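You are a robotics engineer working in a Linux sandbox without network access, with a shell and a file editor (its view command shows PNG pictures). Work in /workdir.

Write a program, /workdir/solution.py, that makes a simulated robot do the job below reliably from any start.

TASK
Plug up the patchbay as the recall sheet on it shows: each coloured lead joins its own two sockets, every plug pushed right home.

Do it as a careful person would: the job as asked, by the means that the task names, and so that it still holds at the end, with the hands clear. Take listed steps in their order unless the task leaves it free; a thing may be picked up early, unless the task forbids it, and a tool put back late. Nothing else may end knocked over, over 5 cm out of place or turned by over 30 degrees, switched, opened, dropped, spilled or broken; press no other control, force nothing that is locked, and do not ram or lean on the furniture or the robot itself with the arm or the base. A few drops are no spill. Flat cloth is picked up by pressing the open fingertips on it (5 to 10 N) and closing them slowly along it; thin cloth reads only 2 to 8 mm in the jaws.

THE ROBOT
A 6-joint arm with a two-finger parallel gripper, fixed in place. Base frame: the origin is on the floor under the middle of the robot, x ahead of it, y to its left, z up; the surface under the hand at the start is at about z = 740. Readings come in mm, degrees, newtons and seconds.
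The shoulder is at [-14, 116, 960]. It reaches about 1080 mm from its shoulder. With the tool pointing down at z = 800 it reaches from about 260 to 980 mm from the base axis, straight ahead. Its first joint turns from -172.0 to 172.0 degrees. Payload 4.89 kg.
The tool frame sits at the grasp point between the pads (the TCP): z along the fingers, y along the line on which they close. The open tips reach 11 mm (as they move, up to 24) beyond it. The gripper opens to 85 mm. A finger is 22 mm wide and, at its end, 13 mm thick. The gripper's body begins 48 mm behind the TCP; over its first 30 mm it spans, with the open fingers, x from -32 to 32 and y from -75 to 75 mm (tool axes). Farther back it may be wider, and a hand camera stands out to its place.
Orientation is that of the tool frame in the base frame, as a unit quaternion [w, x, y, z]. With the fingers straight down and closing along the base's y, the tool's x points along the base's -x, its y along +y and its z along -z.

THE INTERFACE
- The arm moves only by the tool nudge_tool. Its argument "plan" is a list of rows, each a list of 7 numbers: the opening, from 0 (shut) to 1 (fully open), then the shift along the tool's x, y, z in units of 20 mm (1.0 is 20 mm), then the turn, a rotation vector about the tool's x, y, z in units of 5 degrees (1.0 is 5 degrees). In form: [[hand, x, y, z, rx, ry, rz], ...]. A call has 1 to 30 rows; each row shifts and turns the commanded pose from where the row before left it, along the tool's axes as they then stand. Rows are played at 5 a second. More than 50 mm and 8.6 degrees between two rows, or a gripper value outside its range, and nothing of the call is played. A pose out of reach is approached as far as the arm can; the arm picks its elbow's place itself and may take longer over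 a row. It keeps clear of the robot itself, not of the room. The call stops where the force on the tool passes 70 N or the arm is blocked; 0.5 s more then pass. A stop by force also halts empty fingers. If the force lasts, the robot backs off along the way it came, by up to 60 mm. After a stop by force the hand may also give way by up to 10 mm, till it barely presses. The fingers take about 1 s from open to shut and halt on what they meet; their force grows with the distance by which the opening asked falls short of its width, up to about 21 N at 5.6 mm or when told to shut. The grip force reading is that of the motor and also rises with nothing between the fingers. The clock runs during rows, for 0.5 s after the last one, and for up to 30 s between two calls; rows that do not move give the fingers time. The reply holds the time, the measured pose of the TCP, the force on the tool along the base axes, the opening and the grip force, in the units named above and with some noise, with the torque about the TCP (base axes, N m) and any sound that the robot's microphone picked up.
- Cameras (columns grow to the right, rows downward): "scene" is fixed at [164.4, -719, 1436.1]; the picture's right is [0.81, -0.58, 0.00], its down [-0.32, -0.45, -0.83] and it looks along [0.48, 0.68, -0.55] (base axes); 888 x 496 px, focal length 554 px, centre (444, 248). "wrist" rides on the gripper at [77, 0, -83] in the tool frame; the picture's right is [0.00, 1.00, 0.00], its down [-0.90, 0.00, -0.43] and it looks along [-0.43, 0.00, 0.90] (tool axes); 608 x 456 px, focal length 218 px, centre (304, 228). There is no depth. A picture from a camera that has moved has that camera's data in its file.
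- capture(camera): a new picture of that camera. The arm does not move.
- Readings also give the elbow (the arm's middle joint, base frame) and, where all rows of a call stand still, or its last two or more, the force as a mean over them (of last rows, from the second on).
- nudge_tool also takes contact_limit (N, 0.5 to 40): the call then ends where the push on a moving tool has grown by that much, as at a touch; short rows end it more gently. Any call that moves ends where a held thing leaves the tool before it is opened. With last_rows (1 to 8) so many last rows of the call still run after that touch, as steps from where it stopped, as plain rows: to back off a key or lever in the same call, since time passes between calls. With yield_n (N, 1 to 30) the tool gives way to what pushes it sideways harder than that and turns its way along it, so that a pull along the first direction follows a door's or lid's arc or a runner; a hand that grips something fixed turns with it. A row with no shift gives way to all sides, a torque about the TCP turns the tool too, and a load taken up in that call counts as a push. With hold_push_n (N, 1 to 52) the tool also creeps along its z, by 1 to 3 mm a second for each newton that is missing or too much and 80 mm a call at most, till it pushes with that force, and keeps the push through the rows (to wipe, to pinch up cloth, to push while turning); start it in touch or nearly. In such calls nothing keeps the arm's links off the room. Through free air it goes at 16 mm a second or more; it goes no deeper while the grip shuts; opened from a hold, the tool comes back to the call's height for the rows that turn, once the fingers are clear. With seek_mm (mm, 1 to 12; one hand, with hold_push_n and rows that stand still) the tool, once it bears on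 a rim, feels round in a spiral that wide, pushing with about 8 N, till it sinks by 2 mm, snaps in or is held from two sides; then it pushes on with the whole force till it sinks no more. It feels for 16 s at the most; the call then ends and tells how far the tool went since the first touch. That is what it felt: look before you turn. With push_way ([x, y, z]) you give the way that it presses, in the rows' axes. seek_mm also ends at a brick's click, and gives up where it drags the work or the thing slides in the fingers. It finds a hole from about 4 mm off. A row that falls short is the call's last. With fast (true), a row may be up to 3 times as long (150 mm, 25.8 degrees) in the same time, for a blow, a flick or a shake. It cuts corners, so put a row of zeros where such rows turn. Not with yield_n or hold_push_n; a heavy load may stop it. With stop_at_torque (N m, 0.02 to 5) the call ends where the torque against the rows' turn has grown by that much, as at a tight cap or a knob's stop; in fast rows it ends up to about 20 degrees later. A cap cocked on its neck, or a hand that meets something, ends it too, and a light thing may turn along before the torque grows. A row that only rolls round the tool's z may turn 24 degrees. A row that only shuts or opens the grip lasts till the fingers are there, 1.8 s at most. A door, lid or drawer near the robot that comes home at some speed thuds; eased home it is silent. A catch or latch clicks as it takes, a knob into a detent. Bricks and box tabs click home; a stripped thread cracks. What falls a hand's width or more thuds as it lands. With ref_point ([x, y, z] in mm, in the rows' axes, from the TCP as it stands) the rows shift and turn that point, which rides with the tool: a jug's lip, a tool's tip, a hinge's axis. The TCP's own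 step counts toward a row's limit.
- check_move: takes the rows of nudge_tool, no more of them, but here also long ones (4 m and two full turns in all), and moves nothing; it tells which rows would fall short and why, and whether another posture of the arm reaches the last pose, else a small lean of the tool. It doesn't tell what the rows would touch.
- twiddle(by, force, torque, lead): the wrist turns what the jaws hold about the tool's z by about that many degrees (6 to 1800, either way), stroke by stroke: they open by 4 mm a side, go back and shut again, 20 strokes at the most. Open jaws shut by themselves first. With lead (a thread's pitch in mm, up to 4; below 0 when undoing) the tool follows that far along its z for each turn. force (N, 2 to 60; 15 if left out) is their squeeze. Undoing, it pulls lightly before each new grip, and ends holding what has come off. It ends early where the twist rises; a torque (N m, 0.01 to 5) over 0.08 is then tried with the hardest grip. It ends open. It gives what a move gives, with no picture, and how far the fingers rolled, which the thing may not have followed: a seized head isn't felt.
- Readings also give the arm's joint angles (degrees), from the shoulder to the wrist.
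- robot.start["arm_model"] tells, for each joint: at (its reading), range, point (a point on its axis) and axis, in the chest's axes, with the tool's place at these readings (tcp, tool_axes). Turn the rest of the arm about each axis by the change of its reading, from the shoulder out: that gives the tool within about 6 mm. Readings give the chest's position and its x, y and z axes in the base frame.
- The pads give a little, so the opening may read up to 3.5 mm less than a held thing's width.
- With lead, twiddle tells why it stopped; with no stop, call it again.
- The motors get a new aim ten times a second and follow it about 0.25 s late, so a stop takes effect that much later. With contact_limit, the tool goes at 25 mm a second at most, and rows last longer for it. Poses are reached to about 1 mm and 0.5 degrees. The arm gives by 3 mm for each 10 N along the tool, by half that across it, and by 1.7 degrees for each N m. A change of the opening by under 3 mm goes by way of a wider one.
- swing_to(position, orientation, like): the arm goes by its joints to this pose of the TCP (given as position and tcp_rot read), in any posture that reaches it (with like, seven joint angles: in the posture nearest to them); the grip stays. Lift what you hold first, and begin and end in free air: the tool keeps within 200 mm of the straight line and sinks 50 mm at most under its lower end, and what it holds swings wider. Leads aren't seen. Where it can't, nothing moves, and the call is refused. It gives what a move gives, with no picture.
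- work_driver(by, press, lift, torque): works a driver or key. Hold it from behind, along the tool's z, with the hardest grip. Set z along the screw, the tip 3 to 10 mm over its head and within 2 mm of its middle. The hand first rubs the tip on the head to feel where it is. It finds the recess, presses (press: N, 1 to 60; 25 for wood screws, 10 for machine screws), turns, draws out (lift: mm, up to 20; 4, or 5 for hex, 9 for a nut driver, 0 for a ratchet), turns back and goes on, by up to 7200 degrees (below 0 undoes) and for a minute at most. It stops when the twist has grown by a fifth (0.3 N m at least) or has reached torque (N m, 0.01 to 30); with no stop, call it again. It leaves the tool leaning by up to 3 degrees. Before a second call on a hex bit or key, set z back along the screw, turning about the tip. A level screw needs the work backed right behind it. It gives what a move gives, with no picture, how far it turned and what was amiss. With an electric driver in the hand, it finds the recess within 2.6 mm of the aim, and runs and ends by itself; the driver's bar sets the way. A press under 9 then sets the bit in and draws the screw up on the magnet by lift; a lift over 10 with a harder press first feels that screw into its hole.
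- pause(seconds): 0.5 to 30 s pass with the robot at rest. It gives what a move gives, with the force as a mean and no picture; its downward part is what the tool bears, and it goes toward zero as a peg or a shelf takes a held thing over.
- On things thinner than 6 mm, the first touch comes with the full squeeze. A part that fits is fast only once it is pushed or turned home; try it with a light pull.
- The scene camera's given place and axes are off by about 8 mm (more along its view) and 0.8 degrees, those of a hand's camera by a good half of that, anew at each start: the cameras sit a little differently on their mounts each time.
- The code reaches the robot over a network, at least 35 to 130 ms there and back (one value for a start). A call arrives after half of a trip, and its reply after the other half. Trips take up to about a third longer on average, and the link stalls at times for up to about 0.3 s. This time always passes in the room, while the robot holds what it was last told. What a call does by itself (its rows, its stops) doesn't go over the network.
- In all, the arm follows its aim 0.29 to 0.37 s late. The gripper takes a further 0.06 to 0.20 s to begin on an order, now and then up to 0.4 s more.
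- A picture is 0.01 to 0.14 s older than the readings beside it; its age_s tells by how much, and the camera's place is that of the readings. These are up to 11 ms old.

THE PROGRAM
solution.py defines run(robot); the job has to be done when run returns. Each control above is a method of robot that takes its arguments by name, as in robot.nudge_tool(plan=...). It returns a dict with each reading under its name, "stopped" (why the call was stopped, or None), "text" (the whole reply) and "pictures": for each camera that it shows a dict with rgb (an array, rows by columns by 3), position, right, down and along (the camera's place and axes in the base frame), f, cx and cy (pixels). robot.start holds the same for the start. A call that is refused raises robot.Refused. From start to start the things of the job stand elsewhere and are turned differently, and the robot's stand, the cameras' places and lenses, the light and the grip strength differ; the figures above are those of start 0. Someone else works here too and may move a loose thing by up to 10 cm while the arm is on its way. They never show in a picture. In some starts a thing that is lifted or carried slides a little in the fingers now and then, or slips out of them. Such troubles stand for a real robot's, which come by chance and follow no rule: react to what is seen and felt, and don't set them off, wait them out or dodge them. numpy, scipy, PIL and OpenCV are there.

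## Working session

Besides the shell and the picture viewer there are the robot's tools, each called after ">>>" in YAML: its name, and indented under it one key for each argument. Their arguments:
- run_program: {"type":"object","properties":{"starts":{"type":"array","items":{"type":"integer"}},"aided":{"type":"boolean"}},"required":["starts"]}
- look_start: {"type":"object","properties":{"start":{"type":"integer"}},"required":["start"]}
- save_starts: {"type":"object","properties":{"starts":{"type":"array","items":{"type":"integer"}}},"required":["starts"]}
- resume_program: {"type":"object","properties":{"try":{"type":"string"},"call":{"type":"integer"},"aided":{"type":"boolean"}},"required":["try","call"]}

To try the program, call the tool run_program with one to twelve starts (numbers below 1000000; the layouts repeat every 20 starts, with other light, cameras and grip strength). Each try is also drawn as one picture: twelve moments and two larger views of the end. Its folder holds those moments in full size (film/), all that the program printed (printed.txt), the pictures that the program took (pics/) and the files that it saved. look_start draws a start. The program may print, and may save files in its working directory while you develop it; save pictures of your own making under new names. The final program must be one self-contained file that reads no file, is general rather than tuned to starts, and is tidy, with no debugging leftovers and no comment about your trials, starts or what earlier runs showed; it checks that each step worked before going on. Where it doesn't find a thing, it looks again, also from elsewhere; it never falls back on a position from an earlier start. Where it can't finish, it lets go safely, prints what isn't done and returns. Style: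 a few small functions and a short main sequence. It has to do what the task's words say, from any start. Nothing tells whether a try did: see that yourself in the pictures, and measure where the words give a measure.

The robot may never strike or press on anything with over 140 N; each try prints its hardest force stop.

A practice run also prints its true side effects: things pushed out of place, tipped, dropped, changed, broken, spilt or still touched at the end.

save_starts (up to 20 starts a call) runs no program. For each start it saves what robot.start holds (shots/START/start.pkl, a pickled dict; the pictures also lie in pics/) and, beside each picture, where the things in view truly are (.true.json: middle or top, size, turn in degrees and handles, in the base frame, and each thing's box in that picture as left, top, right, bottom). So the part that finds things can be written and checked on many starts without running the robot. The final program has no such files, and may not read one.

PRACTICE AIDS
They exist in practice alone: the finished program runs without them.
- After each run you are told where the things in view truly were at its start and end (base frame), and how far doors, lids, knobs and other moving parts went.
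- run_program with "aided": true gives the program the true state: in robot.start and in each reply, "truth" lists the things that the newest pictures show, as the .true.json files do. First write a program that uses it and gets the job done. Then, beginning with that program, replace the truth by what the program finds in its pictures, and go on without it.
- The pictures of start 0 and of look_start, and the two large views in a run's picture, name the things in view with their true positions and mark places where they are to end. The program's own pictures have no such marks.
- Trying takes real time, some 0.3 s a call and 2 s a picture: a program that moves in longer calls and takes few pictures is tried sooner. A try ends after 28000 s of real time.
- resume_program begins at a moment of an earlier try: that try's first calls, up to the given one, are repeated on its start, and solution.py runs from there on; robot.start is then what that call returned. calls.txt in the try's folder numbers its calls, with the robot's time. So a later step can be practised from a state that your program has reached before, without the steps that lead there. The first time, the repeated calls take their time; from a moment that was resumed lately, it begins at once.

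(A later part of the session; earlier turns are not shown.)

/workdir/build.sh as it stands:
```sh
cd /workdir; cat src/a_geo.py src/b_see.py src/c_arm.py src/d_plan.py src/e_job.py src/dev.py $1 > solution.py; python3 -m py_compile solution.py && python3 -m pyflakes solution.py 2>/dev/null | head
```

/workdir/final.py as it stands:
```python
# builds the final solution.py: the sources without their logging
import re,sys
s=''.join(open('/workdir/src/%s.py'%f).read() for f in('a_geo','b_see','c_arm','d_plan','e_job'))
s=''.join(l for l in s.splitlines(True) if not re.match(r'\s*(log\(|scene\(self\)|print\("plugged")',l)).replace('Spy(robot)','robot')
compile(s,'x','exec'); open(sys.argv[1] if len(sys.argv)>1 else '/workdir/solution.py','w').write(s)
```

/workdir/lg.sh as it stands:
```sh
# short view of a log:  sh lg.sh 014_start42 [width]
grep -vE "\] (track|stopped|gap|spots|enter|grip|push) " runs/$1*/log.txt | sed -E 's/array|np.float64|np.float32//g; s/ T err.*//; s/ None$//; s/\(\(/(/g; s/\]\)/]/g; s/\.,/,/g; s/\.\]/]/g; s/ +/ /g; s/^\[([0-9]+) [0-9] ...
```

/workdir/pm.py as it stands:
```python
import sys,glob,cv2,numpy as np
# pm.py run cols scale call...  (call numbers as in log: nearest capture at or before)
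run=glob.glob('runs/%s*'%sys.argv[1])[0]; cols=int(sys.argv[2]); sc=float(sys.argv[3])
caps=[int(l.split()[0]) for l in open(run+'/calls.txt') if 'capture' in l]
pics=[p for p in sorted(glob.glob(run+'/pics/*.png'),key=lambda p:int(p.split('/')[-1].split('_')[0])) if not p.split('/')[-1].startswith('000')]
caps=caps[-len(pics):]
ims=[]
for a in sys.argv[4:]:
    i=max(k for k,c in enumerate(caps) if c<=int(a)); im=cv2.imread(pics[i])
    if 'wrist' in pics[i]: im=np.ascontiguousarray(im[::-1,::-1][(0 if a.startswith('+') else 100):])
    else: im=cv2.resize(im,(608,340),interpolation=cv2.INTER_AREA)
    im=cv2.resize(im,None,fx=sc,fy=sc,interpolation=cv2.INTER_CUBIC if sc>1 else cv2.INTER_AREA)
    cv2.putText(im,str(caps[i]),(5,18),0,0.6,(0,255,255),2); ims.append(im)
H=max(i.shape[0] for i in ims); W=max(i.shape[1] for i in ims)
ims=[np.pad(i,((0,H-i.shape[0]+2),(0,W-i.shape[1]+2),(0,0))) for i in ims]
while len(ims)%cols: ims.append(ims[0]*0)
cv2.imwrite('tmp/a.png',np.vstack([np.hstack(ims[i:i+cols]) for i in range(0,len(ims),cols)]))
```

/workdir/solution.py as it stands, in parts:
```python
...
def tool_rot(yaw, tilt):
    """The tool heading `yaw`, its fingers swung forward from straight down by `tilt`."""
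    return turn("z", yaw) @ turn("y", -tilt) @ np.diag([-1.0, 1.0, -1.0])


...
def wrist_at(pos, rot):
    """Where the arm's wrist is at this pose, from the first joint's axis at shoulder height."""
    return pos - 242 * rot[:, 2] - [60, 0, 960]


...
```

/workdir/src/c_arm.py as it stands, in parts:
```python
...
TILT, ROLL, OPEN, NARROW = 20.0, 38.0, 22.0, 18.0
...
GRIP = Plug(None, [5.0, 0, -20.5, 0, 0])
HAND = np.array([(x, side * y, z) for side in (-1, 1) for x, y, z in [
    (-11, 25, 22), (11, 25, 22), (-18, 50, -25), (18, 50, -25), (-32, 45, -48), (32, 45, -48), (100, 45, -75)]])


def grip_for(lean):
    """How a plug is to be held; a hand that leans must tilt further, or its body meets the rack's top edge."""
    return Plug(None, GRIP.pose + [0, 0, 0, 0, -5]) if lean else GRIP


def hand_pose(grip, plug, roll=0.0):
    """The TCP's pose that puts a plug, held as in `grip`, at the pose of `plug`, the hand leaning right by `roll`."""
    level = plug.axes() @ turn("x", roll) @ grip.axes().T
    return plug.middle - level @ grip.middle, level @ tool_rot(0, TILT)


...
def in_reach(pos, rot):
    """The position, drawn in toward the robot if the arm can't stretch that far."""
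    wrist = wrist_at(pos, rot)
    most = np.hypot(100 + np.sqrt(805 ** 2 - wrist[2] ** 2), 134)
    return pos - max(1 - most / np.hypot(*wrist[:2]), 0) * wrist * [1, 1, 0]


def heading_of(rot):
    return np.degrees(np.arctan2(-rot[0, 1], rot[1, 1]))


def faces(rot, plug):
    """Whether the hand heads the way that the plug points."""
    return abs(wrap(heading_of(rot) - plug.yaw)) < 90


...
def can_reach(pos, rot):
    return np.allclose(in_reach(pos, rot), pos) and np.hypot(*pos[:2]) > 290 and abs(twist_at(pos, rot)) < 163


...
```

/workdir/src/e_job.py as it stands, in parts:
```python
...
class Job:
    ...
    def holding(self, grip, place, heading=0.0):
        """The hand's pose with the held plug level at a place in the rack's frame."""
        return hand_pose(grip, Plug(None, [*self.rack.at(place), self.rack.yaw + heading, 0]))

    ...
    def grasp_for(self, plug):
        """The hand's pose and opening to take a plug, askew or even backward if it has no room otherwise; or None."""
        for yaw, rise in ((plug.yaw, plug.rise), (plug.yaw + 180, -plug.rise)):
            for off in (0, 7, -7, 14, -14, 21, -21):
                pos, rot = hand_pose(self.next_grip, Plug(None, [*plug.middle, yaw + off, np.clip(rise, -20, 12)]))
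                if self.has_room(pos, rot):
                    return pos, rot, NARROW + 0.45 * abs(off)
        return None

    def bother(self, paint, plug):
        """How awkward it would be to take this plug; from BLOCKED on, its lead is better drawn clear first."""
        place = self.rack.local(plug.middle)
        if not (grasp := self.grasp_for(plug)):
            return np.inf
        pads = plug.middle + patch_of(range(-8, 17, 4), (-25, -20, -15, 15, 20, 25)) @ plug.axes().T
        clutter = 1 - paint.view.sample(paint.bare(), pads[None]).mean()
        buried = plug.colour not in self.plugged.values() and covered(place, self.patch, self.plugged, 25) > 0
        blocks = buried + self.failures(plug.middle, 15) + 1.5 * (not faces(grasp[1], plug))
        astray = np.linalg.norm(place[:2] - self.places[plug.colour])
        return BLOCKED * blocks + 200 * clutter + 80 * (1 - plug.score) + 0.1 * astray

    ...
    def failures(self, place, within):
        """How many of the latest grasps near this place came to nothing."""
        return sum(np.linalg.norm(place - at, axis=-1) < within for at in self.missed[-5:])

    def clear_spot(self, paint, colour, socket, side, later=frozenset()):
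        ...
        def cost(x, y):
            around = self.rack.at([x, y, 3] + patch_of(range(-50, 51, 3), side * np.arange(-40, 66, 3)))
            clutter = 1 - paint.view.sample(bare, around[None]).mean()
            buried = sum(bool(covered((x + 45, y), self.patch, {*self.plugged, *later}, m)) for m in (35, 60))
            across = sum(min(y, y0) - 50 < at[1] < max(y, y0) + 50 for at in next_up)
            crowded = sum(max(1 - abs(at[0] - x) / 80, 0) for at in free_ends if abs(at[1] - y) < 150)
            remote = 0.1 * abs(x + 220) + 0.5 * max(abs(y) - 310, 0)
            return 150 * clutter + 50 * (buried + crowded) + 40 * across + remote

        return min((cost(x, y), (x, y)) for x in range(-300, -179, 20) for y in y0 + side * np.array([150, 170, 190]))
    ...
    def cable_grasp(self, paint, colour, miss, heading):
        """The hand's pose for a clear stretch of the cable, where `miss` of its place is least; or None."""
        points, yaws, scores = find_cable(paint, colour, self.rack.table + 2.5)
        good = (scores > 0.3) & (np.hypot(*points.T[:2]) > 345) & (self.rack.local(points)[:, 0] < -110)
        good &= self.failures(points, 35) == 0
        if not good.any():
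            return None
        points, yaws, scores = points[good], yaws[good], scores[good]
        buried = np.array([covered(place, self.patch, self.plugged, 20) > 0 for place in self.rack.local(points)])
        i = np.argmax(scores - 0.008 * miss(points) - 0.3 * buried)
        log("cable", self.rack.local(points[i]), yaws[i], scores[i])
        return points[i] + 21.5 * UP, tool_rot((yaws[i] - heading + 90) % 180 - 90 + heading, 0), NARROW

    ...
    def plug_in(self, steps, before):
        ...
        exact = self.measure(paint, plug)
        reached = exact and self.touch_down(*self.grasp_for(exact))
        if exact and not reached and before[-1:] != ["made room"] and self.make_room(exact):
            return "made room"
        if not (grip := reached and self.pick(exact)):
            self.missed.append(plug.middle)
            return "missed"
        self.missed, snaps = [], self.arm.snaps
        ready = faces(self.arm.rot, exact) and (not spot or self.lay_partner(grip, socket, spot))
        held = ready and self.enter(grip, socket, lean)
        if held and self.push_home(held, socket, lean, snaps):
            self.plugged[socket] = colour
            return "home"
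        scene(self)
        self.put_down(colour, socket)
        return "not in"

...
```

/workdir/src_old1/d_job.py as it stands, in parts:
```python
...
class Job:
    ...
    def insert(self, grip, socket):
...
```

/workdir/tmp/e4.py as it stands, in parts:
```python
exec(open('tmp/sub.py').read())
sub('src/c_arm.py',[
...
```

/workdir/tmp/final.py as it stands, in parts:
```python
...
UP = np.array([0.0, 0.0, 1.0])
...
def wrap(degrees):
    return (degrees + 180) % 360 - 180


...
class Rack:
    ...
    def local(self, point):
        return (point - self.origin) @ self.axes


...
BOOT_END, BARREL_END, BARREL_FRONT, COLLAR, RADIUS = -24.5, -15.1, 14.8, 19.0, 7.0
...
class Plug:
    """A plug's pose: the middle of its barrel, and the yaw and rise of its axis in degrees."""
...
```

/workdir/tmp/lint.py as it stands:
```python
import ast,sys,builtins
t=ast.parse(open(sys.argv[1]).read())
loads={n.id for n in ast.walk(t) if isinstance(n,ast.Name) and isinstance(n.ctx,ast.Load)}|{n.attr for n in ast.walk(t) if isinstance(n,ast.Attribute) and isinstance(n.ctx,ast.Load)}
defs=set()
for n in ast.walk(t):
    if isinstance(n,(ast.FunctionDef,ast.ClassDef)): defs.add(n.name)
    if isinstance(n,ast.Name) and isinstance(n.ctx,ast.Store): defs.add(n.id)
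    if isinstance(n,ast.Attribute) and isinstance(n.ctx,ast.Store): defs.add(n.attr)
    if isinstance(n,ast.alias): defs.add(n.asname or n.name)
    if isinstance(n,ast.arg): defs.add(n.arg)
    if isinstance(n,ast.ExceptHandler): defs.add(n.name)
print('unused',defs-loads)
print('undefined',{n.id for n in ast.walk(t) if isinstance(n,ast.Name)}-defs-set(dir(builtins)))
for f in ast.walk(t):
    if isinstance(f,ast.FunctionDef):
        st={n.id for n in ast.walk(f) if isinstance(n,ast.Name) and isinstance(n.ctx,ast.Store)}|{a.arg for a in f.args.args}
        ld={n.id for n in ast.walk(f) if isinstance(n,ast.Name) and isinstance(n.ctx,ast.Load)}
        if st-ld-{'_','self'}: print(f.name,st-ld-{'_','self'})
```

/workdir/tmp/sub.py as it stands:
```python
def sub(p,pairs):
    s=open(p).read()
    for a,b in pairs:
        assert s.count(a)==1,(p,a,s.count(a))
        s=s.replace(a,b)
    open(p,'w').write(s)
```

```bash
cd /workdir && sh build.sh && cat > tmp/t29.py <<'E'
import pickle,numpy as np,sys
sys.path.insert(0,'/workdir')
import os; os.chdir('/tmp')
import solution as S
for n in ('316','304'):
    M=pickle.load(open('/workdir/runs/036_start%s/map.pkl'%n,'rb')); print(n,set(m[4][1] for m in M if m[4]))
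    last=None
    for t,z,y,h,g in M:
        if (t,z,y)!=last: print('\n',t,z,y,end=': '); last=(t,z,y)
        if not g: print('%4d ok      '%h,end=''); continue
        x=200+float(g[2]); w=S.wrist_at(np.array([x,y,z]),S.tool_rot(h,t))
        print('%4d %s%3d %3d%s'%(h,'' if g[0]=='2' else '!',x,np.linalg.norm(w),'b' if 'body' in g[1] else g[1][:1]),end='|')
    print()
    if n=='316': M0=M
print([ (a[:4],a[4],b[4]) for a,b in zip(M0,M) if bool(a[4])!=bool(b[4]) or a[4] and abs(float(a[4][2])-float(b[4][2]))>5][:10])
E
python3 tmp/t29.py | head -60
```

```text
316 {'joint 6 at its end (1 is at the shoulder)', "the arm would meet the robot's body"}

 0 767 -300:    0 ok      
 0 767 -150:    0 305 291b|
 0 767 0:    0 347 291b|
 0 767 150:    0 305 291b|
 0 767 300:    0 ok      
 0 835 -300:    0 ok      
 0 835 -150:    0 263 278b|
 0 835 0:    0 311 276b|
 0 835 150:    0 261 276b|
 0 835 300:    0 ok      
 0 915 -300:    0 ok      
 0 915 -150:    0 217 293b|
 0 915 0:    0 254 276b|
 0 915 150:    0 210 289b|
 0 915 300:    0 ok      
 20 767 -300: -130 ok       -90 255 293b| -45 286 295b|   0 ok        45 ok        90 225 418j| 130 546 651j|
 20 767 -150: -130 287 295b| -90 347 296b| -45 393 291b|   0 396 296b|  45 316 289b|  90 234 292b| 130 402 450j|
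 20 767 0: -130 287 289b| -90 342 295b| -45 403 292b|   0 433 292b|  45 406 295b|  90 333 287b| 130 277 279b|
 20 767 150: -130 ok       -90 227 288b| -45 325 295b|   0 388 289b|  45 396 294b|  90 342 291b| 130 275 283b|
 20 767 300: -130 ok       -90 ok       -45 ok         0 ok        45 275 289b|  90 256 294b| 130 ok      
 20 835 -300: -130 ok       -90 233 295b| -45 250 293b|   0 ok        45 ok        90 225 429j| 130 546 658j|
 20 835 -150: -130 260 286b| -90 327 293b| -45 381 296b|   0 371 291b|  45 ok        90 214 297j| 130 403 461j|
 20 835 0: -130 247 268b| -90 315 286b| -45 388 294b|   0 419 294b|  45 377 284b|  90 269 247b| 130 256 276j|
 20 835 150: -130 ok       -90 ok       -45 290 288b|   0 375 294b|  45 375 290b|  90 304 273b| 130 212 245b|
 20 835 300: -130 ok       -90 ok       -45 ok         0 ok        45 247 292b|  90 221 289b| 130 ok      
 20 915 -300: -130 ok       -90 ok       -45 ok         0 ok        45 ok        90 225 454j| 130 546 675j|
 20 915 -150: -130 ok       -90 245 268b| -45 301 273b|   0 273 269b|  45 231 299b|  90 214 333j| 130 403 485j|
 20 915 0: -130 222 289b| -90 230 262b| -45 314 273b|   0 324 257b|  45 324 280b|  90 284 300b| 130 256 315j|
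 20 915 150: -130 ok       -90 ok       -45 231 299b|   0 286 276b|  45 267 252b|  90 275 289b| 130 227 298b|
 20 915 300: -130 ok       -90 ok       -45 ok         0 218 359b|  45 243 327b|  90 ok       130 ok      
 25 767 -300: -130 ok       -90 269 288b| -45 310 290b|   0 ok        45 ok        90 226 435j| 130 546 669j|
 25 767 -150: -130 280 295b| -90 350 295b| -45 405 284b|   0 415 295b|  45 312 287b|  90 240 311b| 130 403 468j|
 25 767 0: -130 270 287b| -90 337 296b| -45 409 287b|   0 449 287b|  45 418 295b|  90 322 282b| 130 259 277j|
 25 767 150: -130 ok       -90 ok       -45 323 294b|   0 402 284b|  45 414 293b|  90 346 291b| 130 264 280b|
 25 767 300: -130 ok       -90 ok       -45 ok         0 ok        45 301 284b|  90 277 294b| 130 ok      
304 {'joint 6 at its end (1 is at the shoulder)', "the arm would meet the robot's body"}

 0 767 -300:    0 ok      
 0 767 -150:    0 307 293b|
 0 767 0:    0 348 292b|
 0 767 150:    0 305 291b|
 0 767 300:    0 ok      
 0 835 -300:    0 ok      
 0 835 -150:    0 264 278b|
 0 835 0:    0 313 278b|
 0 835 150:    0 262 277b|
 0 835 300:    0 ok      
 0 915 -300:    0 ok      
 0 915 -150:    0 218 293b|
 0 915 0:    0 254 276b|
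 0 915 150:    0 212 290b|
 0 915 300:    0 ok      
 20 767 -300: -130 ok       -90 255 293b| -45 285 295b|   0 ok        45 ok        90 225 418j| 130 546 651j|
 20 767 -150: -130 287 295b| -90 346 295b| -45 393 291b|   0 396 296b|  45 316 289b|  90 240 296b| 130 403 451j|
 20 767 0: -130 288 290b| -90 341 294b| -45 403 292b|   0 433 292b|  45 406 295b|  90 333 287b| 130 278 280b|
 20 767 150: -130 ok       -90 227 288b| -45 325 295b|   0 389 290b|  45 396 294b|  90 341 290b| 130 275 283b|
 20 767 300: -130 ok       -90 ok       -45 ok         0 ok        45 275 289b|  90 256 294b| 130 ok      
 20 835 -300: -130 ok       -90 234 296b| -45 252 294b|   0 ok        45 ok        90 225 429j| 130 546 658j|
```

```bash
cd /workdir && sh lg.sh 034_start317 150 | sed -n 1,75p; grep -h "] rack" runs/02[5-9]*/log.txt | awk '{print int($6)+int(substr($5,2))}' | sort -n | uniq | tr '\n' ' '
```

```text
2 far [ 743.1 -216.6 745.3 -0.3] 16
10 rack [ 747. -221.6 739.4 -0.3] [-4.5 -3. 6. 0.5 0.1 0.3] 16
16 places {'red': ([-65, 301], 'orange': ([-194, -215], 'yellow': ([-112, 54], 'green': ([-168, 347], 'blue': ([-177, -45], 'purple': ([ -86, -336], '
16 == white 9 0.00 []
20 search (-134, 163) [([-137, 187, 7], -12, 1.0, (2.0)), ([-130, 139, 7], -12, 0.99, (3.0))]
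22 fit ([-130.9, 139.4, 7.3], ([-13.5, -0.6], (0.9848484848484849))
24 down [ 1.1 0.7 -0.9] [0.4 0.8 0. ] 18.00
26 shut 14.20 [ 4. -0. -20.5 0. -0.1] [0.1 0.4 0.8]
39 == white 2 0.00 []
41 search (-300, 267) [([-277, 280, 7], 100, 0.79, (19.0))]
43 fit ([-277.1, 280.5, 8.3], ([101.1, -2.2], (0.6666666666666666))
45 down [ 0.6 -0.9 -2.1] [0.3 0.1 0.3] 18.00
47 shut 14.00 [ 6. 0. -19.3 0. 0.6] [-0.4 -0.5 0.2]
49 STOP stopped in row 7: the held thing left the tool; the commanded pose is now t
58 == white 2 0.00 ['missed']
60 search (-277, 280) [([-253, 257, 7], 92, 0.87, (14.0))]
62 fit ([-255. , 256.6, 8. ], ([98.7, -1.2], (0.6515151515151515))
64 down [ 0.3 -0.6 -1.6] [0.5 0.3 0.4] 18.00
66 shut 13.90 [ 5.6 0. -19. 0. -0. ] [-0.7 -0.2 -0.1]
77 == green 8 0.00 []
81 search (-168, 347) [([-170, 321, 7], -28, 0.94, (32.0)), ([-166, 369, 7], -28, 0.85, (44.0))]
83 fit ([-169.3, 321.3, 7.5], ([-27.3, -2.1], (0.9848484848484849))
85 down [0.1 0.8 3.2] [ 0.6 -0.3 1.7] 18.00
88 down [-1.7 -0.5 -1.2] [0. 0.9 0.3] 22.00
90 slid [ 0.6 0.1 -0.4] [-0.2 -1.1 -0.1]
93 == green 8 0.00 ['made room']
97 search (-170, 321) [([-171, 325, 7], -28, 0.92, (33.0)), ([-166, 368, 7], -28, 0.9, (25.0))]
99 fit ([-165.3, 368.7, 7. ], ([-24.2, -1.4], (1.0))
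101 down [-0.1 0.4 3.7] [-0.6 0.1 1.9] 18.00
109 == green 8 0.00 ['made room', 'missed']
113 search (-166, 368) [([-169, 324, 7], -28, 0.95, (32.0)), ([-166, 368, 7], -28, 0.88, (332.0))]
115 fit ([-169.6, 324.8, 6.9], ([-26.4, -2.7], (1.0))
117 down [-0.1 1.5 3.6] [-1.2 0.8 0.7] 18.00
120 down [-0.5 0.8 -0.8] [-0.4 0.2 0.3] 22.00
122 slid [-0.1 1.1 -0.3] [ 0.2 0.4 -0.5]
125 == green 8 0.00 ['made room', 'missed', 'made room']
129 search (-169, 324) [([-165, 371, 7], -20, 0.92, (321.0)), ([-173, 329, 7], -28, 0.88, (49.0))]
131 fit ([-171.3, 328.9, 7.4], ([-26.2, -2.4], (0.9696969696969697))
133 down [-0.7 0.3 3. ] [-0.1 0.5 2. ] 18.00
141 == green 8 0.00 ['made room', 'missed', 'made room', 'missed']
145 search (-173, 329) [([-167, 372, 7], -20, 0.94, (325.0)), ([-171, 328, 7], -28, 0.87, (354.0))]
147 cable [-369.5 436.9 2.5] 80 0.90631086
149 cable [-361.8 419.2 2.5] -50 0.87319225
151 down [ 0.3 -0.5 0.9] [-0.1 0.9 0.3] 18.00
152 cable shut 4.00 [-361.5 418.7 24.9]
155 pulled [-299.7 324.7 45. ] 4.00 [ 0.1 -0.5 0.3]
163 == green 8 0.00 ['made room', 'missed', 'made room', 'missed', 'pulled']
167 search (-100, 292) [([-142, 186, 7], -36, 0.99, (12.0)), ([-86, 297, 7], -12, 0.89, (86.0))]
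169 fit ([-141.4, 185.7, 6.7], ([-35.9, 0.2], (1.0))
171 down [ 0.4 0.8 -0.2] [ 0.5 -0.2 0.5] 18.00
173 shut 14.00 [ 5.2 -0. -20.4 -0. -0.1] [-0.6 0.9 0. ]
188 == green 1 0.00 []
190 search (-300, 319) [([-282, 324, 7], 100, 0.94, (33.0))]
192 fit ([-281.5, 324.8, 8. ], ([99.6, -2.1], (0.9696969696969697))
194 down [ 0.6 0.4 -1.6] [-0.2 0.4 0.9] 18.00
196 shut 13.30 [ 4.4 0. -20.2 0. 0. ] [-0.1 0. 0.9]
209 == red 10 38.00 []
213 search (-65, 301) [([-55, 322, 7], -20, 1.0, (2.0)), ([-86, 281, 7], -12, 0.98, (4.0))]
215 fit ([-86.3, 280.5, 7.2], ([-15.6, -0.8], (1.0))
217 down [-0.6 -2. -0. ] [ 1.1 0. -0.3] 18.00
219 shut 13.60 [ 4.8 0. -20.6 0. -5.1] [ 0.2 -0.9 0.1]
233 == red 0 0.00 []
235 search (-220, 255) [([-233, 229, 7], 92, 0.95, (7.0))]
237 fit ([-233.9, 228.9, 8.1], ([90. , -1.8], (0.9696969696969697))
239 down [ 0.4 -0.2 -1.6] [-0.7 0.5 0.1] 18.00
241 shut 14.00 [ 4.9 0. -19. 0. -0.3] [-0.2 0.7 0.6]
253 == pink 11 0.00 []
257 search (-127, -100) [([-145, -144, 7], -4, 0.98, (6.0)), ([-127, -101, 7], -4, 0.97, (3.0))]
259 fit ([-128. , -101. , 8.4], ([-3. , -0.5], (1.0))
261 down [ 0.1 1.4 -1.9] [0.1 0.6 2.3] 18.00
263 shut 13.80 [ 5.7 -0. -18.9 0. -0.3] [ 0.3 0.1 -0.1]
276 == yellow 12 0.00 []
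280 search (-112, 54) [([-127, 37, 7], -20, 0.99, (314.0)), ([-96, 72, 7], -20, 0.92, (323.0))]
282 cable [-287.1 152. 2.5] 0 0.9945074
284 cable [-287.8 151.4 2.5] -10 0.99993765
605 634 647 660 666 668 700 747 756 757 765 772 793 794 795 876 
```

```bash
cd /workdir && sh lg.sh 034_start316 150 | awk '/== blue 14/{p=1} p' | head -70
```

```text
475 == blue 14 0.00 []
479 search (-110, 8) [([-100, -12, 7], 4, 0.65, (426.0))]
481 cable [-311. 21.9 2.5] 20 1.0
483 cable [-310.2 21.6 2.5] 20 0.99886775
485 down [ 0.2 -1.8 1.5] [-0.4 0.7 2.6] 18.00
486 cable shut 4.20 [-310.8 20.7 26.1]
489 pulled [-299.9 -324.6 43.4] 4.20 [-0.1 0.4 0.5]
497 == blue 14 0.00 ['pulled']
501 search (-100, -292) [([-117, -207, 7], 44, 0.89, (115.0)), ([-155, -207, 7], 28, 0.89, (162.0))]
503 fit ([-117.5, -208.1, 9.6], ([42.2, -3.6], (0.9696969696969697))
505 down [-0.7 -1.4 7. ] [-0.1 0. -0.4] 18.00
508 down [ 0. 1.3 -1.7] [-0.3 0.2 0.6] 22.00
510 slid [-1.4 -0.2 -1.4] [ 1.1 0.2 -0.1]
513 == blue 14 0.00 ['pulled', 'made room']
517 search (-117, -207) [([-138, -233, 7], 36, 0.96, (107.0)), ([-172, -232, 7], 20, 0.94, (160.0))]
519 fit ([-137.8, -232.9, 9.2], ([38.5, -4.2], (1.0))
521 down [-1.7 -0.8 11.7] [ 0.2 -1.1 0.8] 18.00
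529 == blue 14 0.00 ['pulled', 'made room', 'missed']
533 search (-138, -233) [([-171, -231, 7], 20, 0.93, (166.0)), ([-137, -234, 7], 36, 0.91, (399.0))]
535 fit ([-172.5, -230.3, 10. ], ([22.2, -7.2], (1.0))
537 down [-0.1 -0.5 7.4] [-0.1 0.1 0.2] 18.00
540 down [-0.7 -1. 9.3] [-0.2 -0.7 1.4] 22.00
548 == blue 14 0.00 ['pulled', 'made room', 'missed', 'missed']
552 search (-171, -231) [([-136, -233, 7], 36, 0.91, (399.0)), ([-171, -230, 7], 20, 0.89, (470.0))]
554 cable [-336.9 -318.1 2.5] 60 0.9629596
556 cable [-337.2 -315.6 2.5] 70 0.9957333
558 down [1. 1.6 1.6] [-0.1 0.3 0.2] 18.00
559 cable shut 3.90 [-336.2 -314. 25.6]
562 pulled [-297.8 -323.4 42.9] 3.90 [-0.2 0.9 0.6]
570 == blue 14 0.00 ['pulled', 'made room', 'missed', 'missed', 'pulled']
574 search (-100, -292) [([-180, -193, 7], 28, 0.96, (111.0)), ([ -81, -249, 7], 20, 0.94, (25.0))]
576 fit ([ -81.7, -249.1, 9.3], ([21.9, -1.7], (1.0))
578 down [-0.6 -0.4 -1.9] [0.5 0.5 0.2] 18.00
580 shut 13.60 [ 5.7 0. -19. 0. 0.3] [-0.3 0. 0.5]
593 == blue 4 0.00 []
595 search (-300, 7) [([-305, 40, 7], 100, 0.96, (6.0))]
597 fit ([-305.8, 39.9, 7.2], ([105. , -0.7], (1.0))
599 down [-0.1 -1. -0.1] [0.2 0.6 0.3] 21.15
601 shut 13.70 [ 5.9 0. -21.6 0. 0.2] [0.1 0.4 1.2]
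614 == purple 7 0.00 []
616 search (-220, -281) [([-254, -266, 7], -100, 0.96, (7.0))]
618 fit ([-253.3, -266.4, 7.9], ([-98.2, -2.3], (0.9696969696969697))
620 down [-0.8 1.1 -0.8] [-0.1 0.3 0.3] 18.00
622 shut 13.70 [ 5.6 0. -20.6 -0. 0.2] [-0.2 -0.7 0.3]
635 == orange 15 38.00 []
639 search (-139, -203) [([-159, -165, 7], 20, 0.76, (356.0)), ([-183, -157, 7], 20, 0.63, (436.0))]
641 cable [-318.8 -230.1 2.5] 20 1.0
643 cable [-319.3 -231.5 2.5] 20 1.0
645 down [-0.4 0.6 1.5] [ 0.3 -0.4 0. ] 18.00
646 cable shut 4.70 [-319.7 -230.9 25.6]
649 pulled [-300.6 -323.3 47.1] 4.70 [-0.3 -0.7 0.4]
657 == orange 15 38.00 ['pulled']
661 search (-100, -292) [([-157, -225, 7], 36, 1.0, (9.0)), ([-118, -304, 7], 20, 0.97, (4.0))]
663 fit ([-118.4, -304.2, 8.5], ([23. , -1.2], (0.9545454545454546))
665 down [-1.3 0.4 -0.8] [ 0.1 -0.5 1.3] 18.00
667 shut 14.20 [ 6. -0. -21. 0. -4.7] [-0.1 -0.3 0.2]
680 == orange 6 0.00 []
682 search (-300, -45) [([-260, -38, 7], 100, 0.89, (14.0))]
684 fit ([-259.1, -38.1, 7.6], ([98. , -1.2], (0.9696969696969697))
686 down [-0.9 -2.6 -0.3] [-0.2 0.1 -0.3] 18.00
688 shut 13.60 [ 7.5 -0. -21.1 0. 0.3] [-1.6 -1.2 0.2]
701 == red 0 0.00 []
705 search (-232, 306) [([-248, 324, 7], -36, 1.0, (52.0)), ([-273, 317, 7], -20, 1.0, (79.0))]
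707 fit ([-248. , 324.3, 8.2], ([-35.4, -1.9], (0.9545454545454546))
709 down [ 0.1 0.5 12.5] [ 0. -0.1 -0.9] 18.00
712 down [ 0.7 0.2 -1.3] [-0.9 -0.1 0.4] 22.00
714 slid [-0.9 0.2 -0.6] [-0.1 -1. -0.3]
717 == red 0 0.00 ['made room']
721 search (-248, 324) [([-290, 332, 7], -20, 0.99, (86.0)), ([-266, 342, 7], -36, 0.98, (69.0))]
723 fit ([-266.3, 341.7, 7.9], ([-36. , -1.4], (0.9545454545454546))
```

```bash
cd /workdir && python3 pm.py 034_start317 2 1.3 79 83 97 99
```

```text
(no output)
```

View /workdir/tmp/a.png

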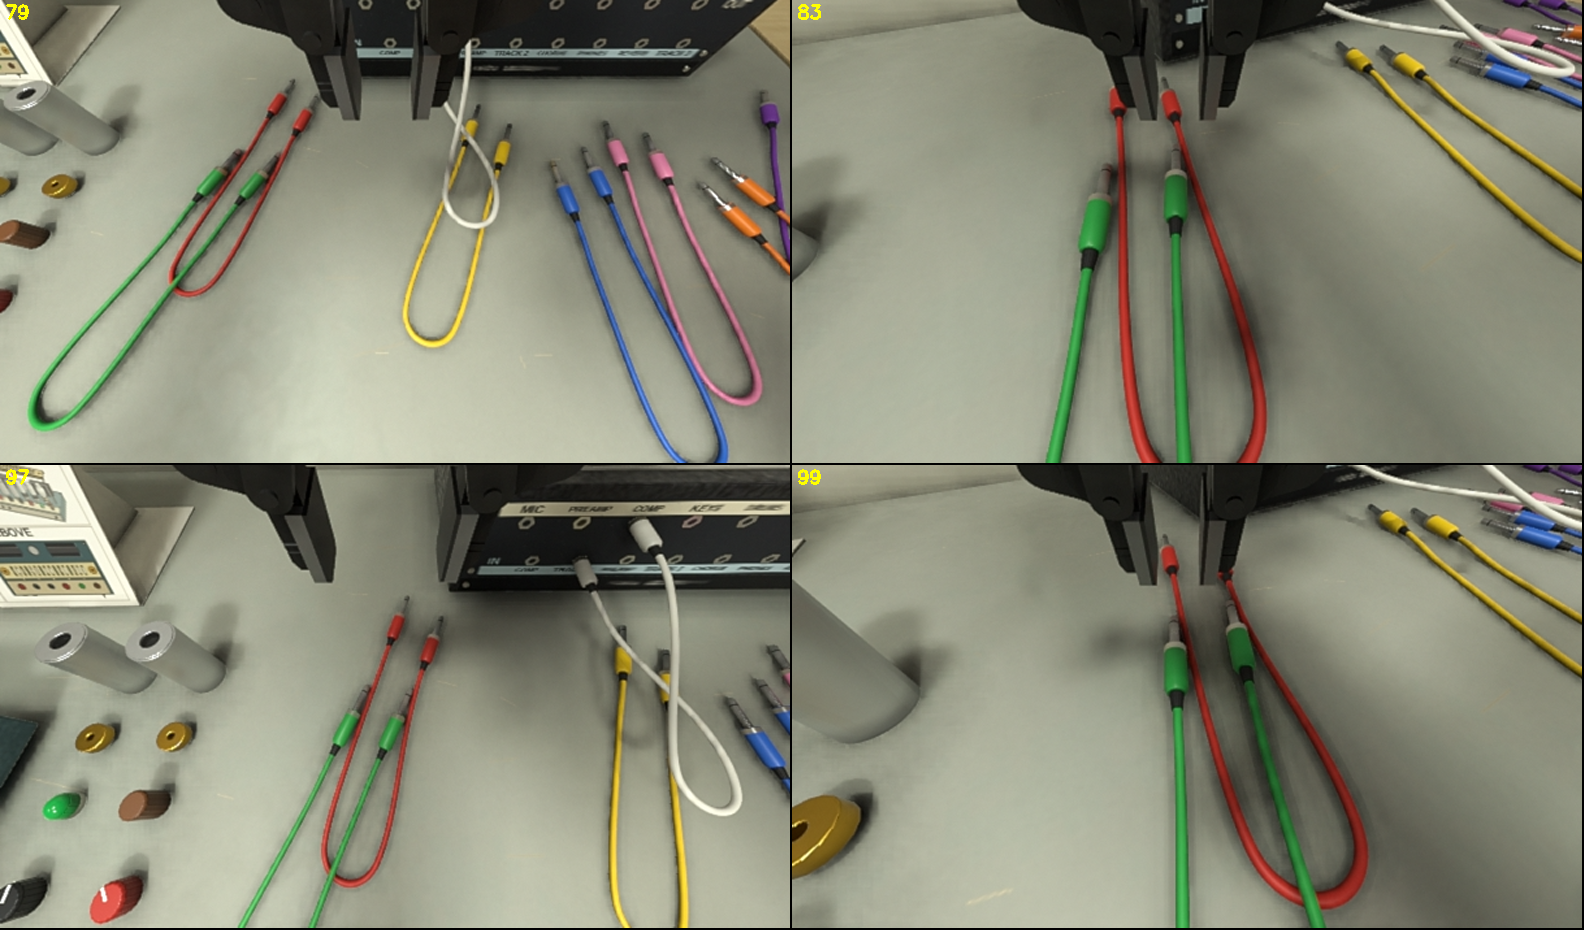

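```bash
cd /workdir && python3 - <<'E'
exec(open('tmp/sub.py').read())
sub('src/c_arm.py',[
('''    """The position, drawn in toward the robot if the arm can't stretch that far."""
    wrist = wrist_at(pos, rot)
    most = np.hypot(100 + np.sqrt(805 ** 2 - wrist[2] ** 2), 134)
    return pos - max(1 - most / np.hypot(*wrist[:2]), 0) * wrist * [1, 1, 0]
''','''    """The position, shifted toward or away from the robot if the arm can't stretch or fold that far."""
    wrist = wrist_at(pos, rot)
    least, most = np.sqrt(max(FOLDED ** 2 - wrist[2] ** 2, 0)), np.hypot(100 + np.sqrt(805 ** 2 - wrist[2] ** 2), 134)
    out = np.hypot(*wrist[:2])
    return pos + (np.clip(out, least, most) / out - 1) * wrist * [1, 1, 0]
'''),
('''def faces(rot, plug):
    """Whether the hand heads the way that the plug points."""
    return abs(wrap(heading_of(rot) - plug.yaw)) < 90
''','''def misfit(rot, plug):
    """How unfit for its socket a plug is in a hand turned like this: 0, a little if held upright, much if backward."""
    ahead, _, up = tool_rot(0, TILT) @ rot.T @ plug.axis
    return 1.5 if ahead < 0 else 0.5 if up > 0.17 else 0
'''),
('''(100, 45, -75)]])
''','''(100, 45, -75)]])
# The least distance of the wrist from the shoulder that keeps the arm clear of the robot's body.
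FOLDED = 303.0
''')])
sub('src/e_job.py',[
('''        """The hand's pose and opening to take a plug, askew or even backward if it has no room otherwise; or None."""
        for yaw, rise in ((plug.yaw, plug.rise), (plug.yaw + 180, -plug.rise)):
''','''        """The hand's pose and opening to take a plug, if need be askew, upright or even backward; or None."""
        for yaw, rise in ((plug.yaw, plug.rise), (plug.yaw, -TILT), (plug.yaw + 180, -plug.rise)):
'''),
('''1.5 * (not faces(grasp[1], plug))''','''misfit(grasp[1], plug)'''),
('''ready = faces(self.arm.rot, exact) and''','''ready = not misfit(self.arm.rot, exact) and'''),
('''        good = (scores > 0.3) & (np.hypot(*points.T[:2]) > 345) & (self.rack.local(points)[:, 0] < -110)
        good &= self.failures(points, 35) == 0
''','''        good = (scores > 0.3) & (self.rack.local(points)[:, 0] < -110) & (self.failures(points, 35) == 0)
        good &= np.linalg.norm(wrist_at(points + 20 * UP, tool_rot(0, 0)), axis=1) > FOLDED
'''),
('''            return 150 * clutter + 50 * (buried + crowded) + 40 * across + remote
''','''            cramped = not can_reach(*self.holding(GRIP, [x - 25, y, RADIUS], 80 * side))
            return 150 * clutter + 50 * (buried + crowded + cramped) + 40 * across + remote
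'''),
])
E
sh build.sh; python3 final.py tmp/final.py; python3 tmp/lint.py tmp/final.py; awk 'length>120' tmp/final.py
cd /tmp; python3 - <<'E'
import sys; sys.path.insert(0,'/workdir')
from solution import *
for g in (GRIP,grip_for(38)):
  for rise in (0,-20,12):
    p=Plug(None,[420,0,747,0,0]); pos,rot=hand_pose(g,Plug(None,[420,0,747,0,rise]))
    print(pos, np.degrees(np.arccos(-rot[2,2])), can_reach(pos,rot), misfit(rot,p), (pos+HAND@rot.T)[:,2].min())
E
grep -h "] rack" /workdir/runs/0[23]*/log.txt /dev/null -H | awk -F'[][]' '{split($4,a," "); split($1,b,"start"); print (b[2]+0)%20, int(a[1]/20)*20, int(a[2]/20)*20}' | sort -n | uniq | tr '\n' ';'
```

```text
unused {'run', '_', '__init__'}
undefined set()
[415.    0.  767.5] 20.00000000000001 False 0 743.0645407661276
[422.3   0.  768. ] 1.2074182697257333e-06 True 0.5 745.9737994427395
[410.8   0.  766. ] 32.000000000000014 False 0 741.5262973389476
[413.2   0.  767. ] 24.99999999999999 False 0 742.3986404031886
[420.5   0.  768.1] 5.000000000000064 True 0.5 745.2205781361959
[409.2   0.  765.1] 37.0 False 0 740.9524424979155
0 800 -40;1 700 -100;2 660 -100;3 660 -200;4 860 -160;5 740 -160;6 720 -60;7 760 -140;8 840 -40;9 660 -100;10 760 -100;11 640 -120;12 660 0;13 660 -60;14 680 -60;15 740 -160;16 640 -200;17 740 -220;18 740 -100;
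```

>>> run_program:
  starts: [316,336,319,331,332,333]

```text
start 316: the program ran to its end; ended at 906 s after 440 calls; force stops 0; side effects: none; picture: runs/037_start316/film.png
truly, at the start (base frame, mm): green patch lead middle [486.0, 275.0, 743.0]; green jack plug middle [615.0, 242.0, 747.0], turned -114.0 degrees; green jack plug middle [612.0, 195.0, 747.0], turned -114.0 degrees; red patch lead middle [311.0, 9.0, 744.0]; red jack plug middle [456.0, 52.0, 747.0], turned -81.0 degrees; red jack plug middle [442.0, -16.0, 747.0], turned -89.0 degrees; white patch lead middle [434.0, 51.0, 743.0]; white jack plug middle [569.0, 49.0, 747.0], turned -99.0 degrees; white jack plug middle [572.0, 6.0, 747.0], turned -95.0 degrees; yellow patch lead middle [443.0, -65.0, 743.0]; yellow jack plug middle [589.0, -98.0, 747.0], turned -115.0 degrees; yellow jack plug middle [556.0, -131.0, 747.0], turned -115.0 degrees; blue patch lead middle [414.0, -213.0, 743.0]; blue jack plug middle [543.0, -181.0, 747.0], turned -86.0 degrees; blue jack plug middle [562.0, -224.0, 747.0], turned -86.0 degrees; pink patch lead middle [399.0, -308.0, 743.0]
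truly, at the end (base frame, mm): green patch lead middle [510.0, -36.0, 804.0]; green jack plug middle [639.0, -66.0, 852.0], turned -89.0 degrees; green jack plug middle [639.0, -40.0, 802.0], turned -88.0 degrees; red patch lead middle [515.0, -73.0, 812.0]; red jack plug middle [641.0, -144.0, 802.0], turned -89.0 degrees; red jack plug middle [638.0, -14.0, 852.0], turned -88.0 degrees; white patch lead middle [511.0, -94.0, 801.0]; white jack plug middle [641.0, -118.0, 852.0], turned -89.0 degrees; white jack plug middle [640.0, -92.0, 802.0], turned -88.0 degrees; yellow patch lead middle [515.0, -189.0, 798.0]; yellow jack plug middle [644.0, -248.0, 802.0], turned 91.0 degrees; yellow jack plug middle [642.0, -170.0, 852.0], turned 91.0 degrees; blue patch lead middle [523.0, -293.0, 804.0]; blue jack plug middle [646.0, -352.0, 802.0], turned -89.0 degrees; blue jack plug middle [643.0, -222.0, 852.0], turned -88.0 degrees; pink patch lead middle [516.0, -252.0, 789.0]
plugged 16 tries {9: ['missed', 'home'], 12: ['pulled', 'home'], 14: ['pulled', 'home']}
Every lead is plugged as the sheet shows.

start 336: the program ran to its end; ended at 1009 s after 489 calls; force stops 0; side effects: none; picture: runs/037_start336/film.png
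truly, at the start (base frame, mm): green patch lead middle [486.0, 275.0, 743.0]; green jack plug middle [615.0, 242.0, 747.0], turned -114.0 degrees; green jack plug middle [612.0, 195.0, 747.0], turned -114.0 degrees; red patch lead middle [311.0, 9.0, 744.0]; red jack plug middle [456.0, 52.0, 747.0], turned -81.0 degrees; red jack plug middle [442.0, -16.0, 747.0], turned -89.0 degrees; white patch lead middle [434.0, 51.0, 743.0]; white jack plug middle [569.0, 49.0, 747.0], turned -99.0 degrees; white jack plug middle [572.0, 6.0, 747.0], turned -95.0 degrees; yellow patch lead middle [443.0, -65.0, 743.0]; yellow jack plug middle [589.0, -98.0, 747.0], turned -115.0 degrees; yellow jack plug middle [555.0, -131.0, 747.0], turned -115.0 degrees; blue patch lead middle [414.0, -213.0, 743.0]; blue jack plug middle [543.0, -182.0, 747.0], turned -86.0 degrees; blue jack plug middle [562.0, -224.0, 747.0], turned -86.0 degrees; pink patch lead middle [398.0, -308.0, 743.0]
truly, at the end (base frame, mm): green patch lead middle [506.0, -56.0, 806.0]; green jack plug middle [639.0, -66.0, 852.0], turned -89.0 degrees; green jack plug middle [639.0, -41.0, 802.0], turned -88.0 degrees; red patch lead middle [515.0, -70.0, 812.0]; red jack plug middle [641.0, -144.0, 802.0], turned -89.0 degrees; red jack plug middle [638.0, -15.0, 852.0], turned -88.0 degrees; white patch lead middle [514.0, -94.0, 794.0]; white jack plug middle [641.0, -118.0, 852.0], turned -89.0 degrees; white jack plug middle [640.0, -93.0, 802.0], turned -88.0 degrees; yellow patch lead middle [546.0, -166.0, 788.0]; yellow jack plug middle [644.0, -248.0, 802.0], turned -89.0 degrees; yellow jack plug middle [642.0, -170.0, 852.0], turned -88.0 degrees; blue patch lead middle [520.0, -283.0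, 815.0]; blue jack plug middle [643.0, -223.0, 852.0], turned 92.0 degrees; blue jack plug middle [646.0, -352.0, 802.0], turned 91.0 degrees; pink patch lead middle [517.0, -252.0, 786.0]
plugged 16 tries {3: ['not in', 'home'], 4: ['made room', 'home'], 12: ['pulled', 'home'], 14: ['pulled', 'missed', 'made room', 'home']}
Every lead is plugged as the sheet shows.

start 319: the program ran to its end; ended at 946 s after 445 calls; force stops 0; side effects: none; picture: runs/037_start319/film.png
truly, at the start (base frame, mm): green patch lead middle [563.0, 271.0, 745.0]; green jack plug middle [689.0, 311.0, 747.0], turned -85.0 degrees; green jack plug middle [713.0, 267.0, 747.0], turned -82.0 degrees; red patch lead middle [517.0, 258.0, 746.0]; red jack plug middle [659.0, 211.0, 747.0], turned -121.0 degrees; red jack plug middle [620.0, 172.0, 747.0], turned -121.0 degrees; white patch lead middle [452.0, 145.0, 745.0]; white jack plug middle [582.0, 145.0, 749.0], turned 96.0 degrees; white jack plug middle [593.0, 113.0, 747.0], turned 73.0 degrees; yellow patch lead middle [532.0, 41.0, 743.0]; yellow jack plug middle [675.0, 3.0, 747.0], turned -109.0 degrees; yellow jack plug middle [642.0, -32.0, 747.0], turned -114.0 degrees; blue patch lead middle [527.0, -138.0, 743.0]; blue jack plug middle [654.0, -100.0, 747.0], turned -84.0 degrees; blue jack plug middle [675.0, -142.0, 747.0], turned -84.0 degrees; pink patch lead middle [415.0, -198.0, 743.0]
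truly, at the end (base frame, mm): green patch lead middle [599.0, 91.0, 789.0]; green jack plug middle [727.0, 111.0, 802.0], turned -89.0 degrees; green jack plug middle [727.0, 85.0, 852.0], turned -89.0 degrees; red patch lead middle [599.0, 74.0, 792.0]; red jack plug middle [727.0, 137.0, 852.0], turned -89.0 degrees; red jack plug middle [729.0, 7.0, 802.0], turned -89.0 degrees; white patch lead middle [598.0, 23.0, 816.0]; white jack plug middle [728.0, 33.0, 852.0], turned 91.0 degrees; white jack plug middle [728.0, 58.0, 802.0], turned 91.0 degrees; yellow patch lead middle [600.0, -55.0, 789.0]; yellow jack plug middle [729.0, -19.0, 852.0], turned -89.0 degrees; yellow jack plug middle [731.0, -97.0, 802.0], turned -89.0 degrees; blue patch lead middle [611.0, -119.0, 804.0]; blue jack plug middle [730.0, -71.0, 852.0], turned 91.0 degrees; blue jack plug middle [732.0, -201.0, 802.0], turned 91.0 degrees; pink patch lead middle [605.0, -88.0, 793.0]
plugged 16 tries {14: ['pulled', 'made room', 'missed', 'home']}
Every lead is plugged as the sheet shows.

start 331: the program ran to its end; ended at 860 s after 419 calls; force stops 0; side effects: none; picture: runs/037_start331/film.png
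truly, at the start (base frame, mm): green patch lead middle [402.0, 121.0, 744.0]; green jack plug middle [508.0, 196.0, 747.0], turned -65.0 degrees; green jack plug middle [547.0, 166.0, 747.0], turned -69.0 degrees; red patch lead middle [420.0, 73.0, 745.0]; red jack plug middle [570.0, 80.0, 747.0], turned -92.0 degrees; red jack plug middle [548.0, 41.0, 747.0], turned -94.0 degrees; white patch lead middle [379.0, -45.0, 743.0]; white jack plug middle [507.0, -12.0, 747.0], turned -85.0 degrees; white jack plug middle [527.0, -54.0, 747.0], turned -85.0 degrees; yellow patch lead middle [392.0, -112.0, 743.0]; yellow jack plug middle [540.0, -105.0, 747.0], turned -96.0 degrees; yellow jack plug middle [519.0, -147.0, 747.0], turned -96.0 degrees; blue patch lead middle [411.0, -197.0, 743.0]; blue jack plug middle [544.0, -190.0, 747.0], turned -97.0 degrees; blue jack plug middle [554.0, -236.0, 747.0], turned -97.0 degrees; pink patch lead middle [401.0, -320.0, 743.0]
truly, at the end (base frame, mm): green patch lead middle [517.0, 26.0, 810.0]; green jack plug middle [650.0, 10.0, 852.0], turned -94.0 degrees; green jack plug middle [652.0, 36.0, 802.0], turned -93.0 degrees; red patch lead middle [522.0, 11.0, 790.0]; red jack plug middle [653.0, 62.0, 852.0], turned -94.0 degrees; red jack plug middle [645.0, -68.0, 802.0], turned -94.0 degrees; white patch lead middle [513.0, -25.0, 811.0]; white jack plug middle [647.0, -42.0, 852.0], turned -94.0 degrees; white jack plug middle [648.0, -16.0, 802.0], turned -93.0 degrees; yellow patch lead middle [512.0, -120.0, 789.0]; yellow jack plug middle [643.0, -94.0, 852.0], turned -94.0 degrees; yellow jack plug middle [638.0, -171.0, 802.0], turned -94.0 degrees; blue patch lead middle [507.0, -200.0, 798.0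]; blue jack plug middle [632.0, -275.0, 802.0], turned 86.0 degrees; blue jack plug middle [640.0, -146.0, 852.0], turned 86.0 degrees; pink patch lead middle [510.0, -167.0, 791.0]
plugged 16 tries {10: ['pulled', 'home'], 14: ['pulled', 'home']}
Every lead is plugged as the sheet shows.

start 332: the program ran to its end; ended at 930 s after 434 calls; force stops 0; side effects: none; picture: runs/037_start332/film.png
truly, at the start (base frame, mm): green patch lead middle [412.0, 376.0, 743.0]; green jack plug middle [539.0, 337.0, 747.0], turned -117.0 degrees; green jack plug middle [533.0, 291.0, 747.0], turned -117.0 degrees; red patch lead middle [407.0, 170.0, 745.0]; red jack plug middle [547.0, 219.0, 747.0], turned -79.0 degrees; red jack plug middle [539.0, 182.0, 747.0], turned -78.0 degrees; white patch lead middle [375.0, 128.0, 744.0]; white jack plug middle [504.0, 107.0, 747.0], turned -107.0 degrees; white jack plug middle [509.0, 62.0, 747.0], turned -107.0 degrees; yellow patch lead middle [402.0, -27.0, 743.0]; yellow jack plug middle [549.0, -8.0, 747.0], turned -91.0 degrees; yellow jack plug middle [533.0, -52.0, 747.0], turned -91.0 degrees; blue patch lead middle [423.0, -118.0, 743.0]; blue jack plug middle [553.0, -89.0, 747.0], turned -87.0 degrees; blue jack plug middle [571.0, -132.0, 747.0], turned -87.0 degrees; pink patch lead middle [432.0, -217.0, 743.0]
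truly, at the end (base frame, mm): green patch lead middle [561.0, 185.0, 808.0]; green jack plug middle [686.0, 140.0, 852.0], turned -99.0 degrees; green jack plug middle [690.0, 166.0, 802.0], turned -99.0 degrees; red patch lead middle [564.0, 154.0, 807.0]; red jack plug middle [674.0, 63.0, 802.0], turned -99.0 degrees; red jack plug middle [694.0, 191.0, 852.0], turned -98.0 degrees; white patch lead middle [557.0, 139.0, 800.0]; white jack plug middle [678.0, 89.0, 852.0], turned -99.0 degrees; white jack plug middle [682.0, 114.0, 802.0], turned -98.0 degrees; yellow patch lead middle [543.0, 39.0, 804.0]; yellow jack plug middle [658.0, -40.0, 802.0], turned -99.0 degrees; yellow jack plug middle [670.0, 37.0, 852.0], turned -99.0 degrees; blue patch lead middle [528.0, -46.0, 795.0]; blue jack plug middle [662.0, -14.0, 852.0], turned -99.0 degrees; blue jack plug middle [643.0, -143.0, 802.0], turned -99.0 degrees; pink patch lead middle [537.0, -12.0, 792.0]
plugged 16 tries {10: ['pulled', 'home'], 13: ['made room', 'home']}
Every lead is plugged as the sheet shows.

start 333: the program ran to its end; ended at 888 s after 413 calls; force stops 0; side effects: none; picture: runs/037_start333/film.png
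truly, at the start (base frame, mm): green patch lead middle [570.0, 417.0, 743.0]; green jack plug middle [702.0, 387.0, 747.0], turned -129.0 degrees; green jack plug middle [687.0, 343.0, 747.0], turned -129.0 degrees; red patch lead middle [545.0, 207.0, 743.0]; red jack plug middle [677.0, 276.0, 747.0], turned -71.0 degrees; red jack plug middle [676.0, 229.0, 747.0], turned -71.0 degrees; white patch lead middle [388.0, 97.0, 743.0]; white jack plug middle [516.0, 129.0, 747.0], turned -86.0 degrees; white jack plug middle [536.0, 87.0, 747.0], turned -86.0 degrees; yellow patch lead middle [382.0, 31.0, 743.0]; yellow jack plug middle [530.0, 40.0, 747.0], turned -95.0 degrees; yellow jack plug middle [511.0, -3.0, 747.0], turned -95.0 degrees; blue patch lead middle [424.0, -73.0, 743.0]; blue jack plug middle [555.0, -52.0, 747.0], turned -91.0 degrees; blue jack plug middle [571.0, -96.0, 747.0], turned -91.0 degrees; pink patch lead middle [396.0, -213.0, 743.0]
truly, at the end (base frame, mm): green patch lead middle [557.0, 90.0, 806.0]; green jack plug middle [687.0, 76.0, 852.0], turned -100.0 degrees; green jack plug middle [691.0, 102.0, 802.0], turned -99.0 degrees; red patch lead middle [560.0, 91.0, 790.0]; red jack plug middle [696.0, 128.0, 852.0], turned -100.0 degrees; red jack plug middle [674.0, -1.0, 802.0], turned -99.0 degrees; white patch lead middle [552.0, 49.0, 795.0]; white jack plug middle [678.0, 25.0, 852.0], turned -100.0 degrees; white jack plug middle [683.0, 51.0, 802.0], turned -99.0 degrees; yellow patch lead middle [542.0, -41.0, 795.0]; yellow jack plug middle [670.0, -26.0, 852.0], turned 81.0 degrees; yellow jack plug middle [657.0, -103.0, 802.0], turned 80.0 degrees; blue patch lead middle [530.0, -124.0, 803.0]; blue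 jack plug middle [639.0, -206.0, 802.0], turned -100.0 degrees; blue jack plug middle [661.0, -78.0, 852.0], turned -99.0 degrees; pink patch lead middle [529.0, -78.0, 793.0]
plugged 16 tries {12: ['pulled', 'home'], 14: ['pulled', 'home']}
Every lead is plugged as the sheet shows.
```

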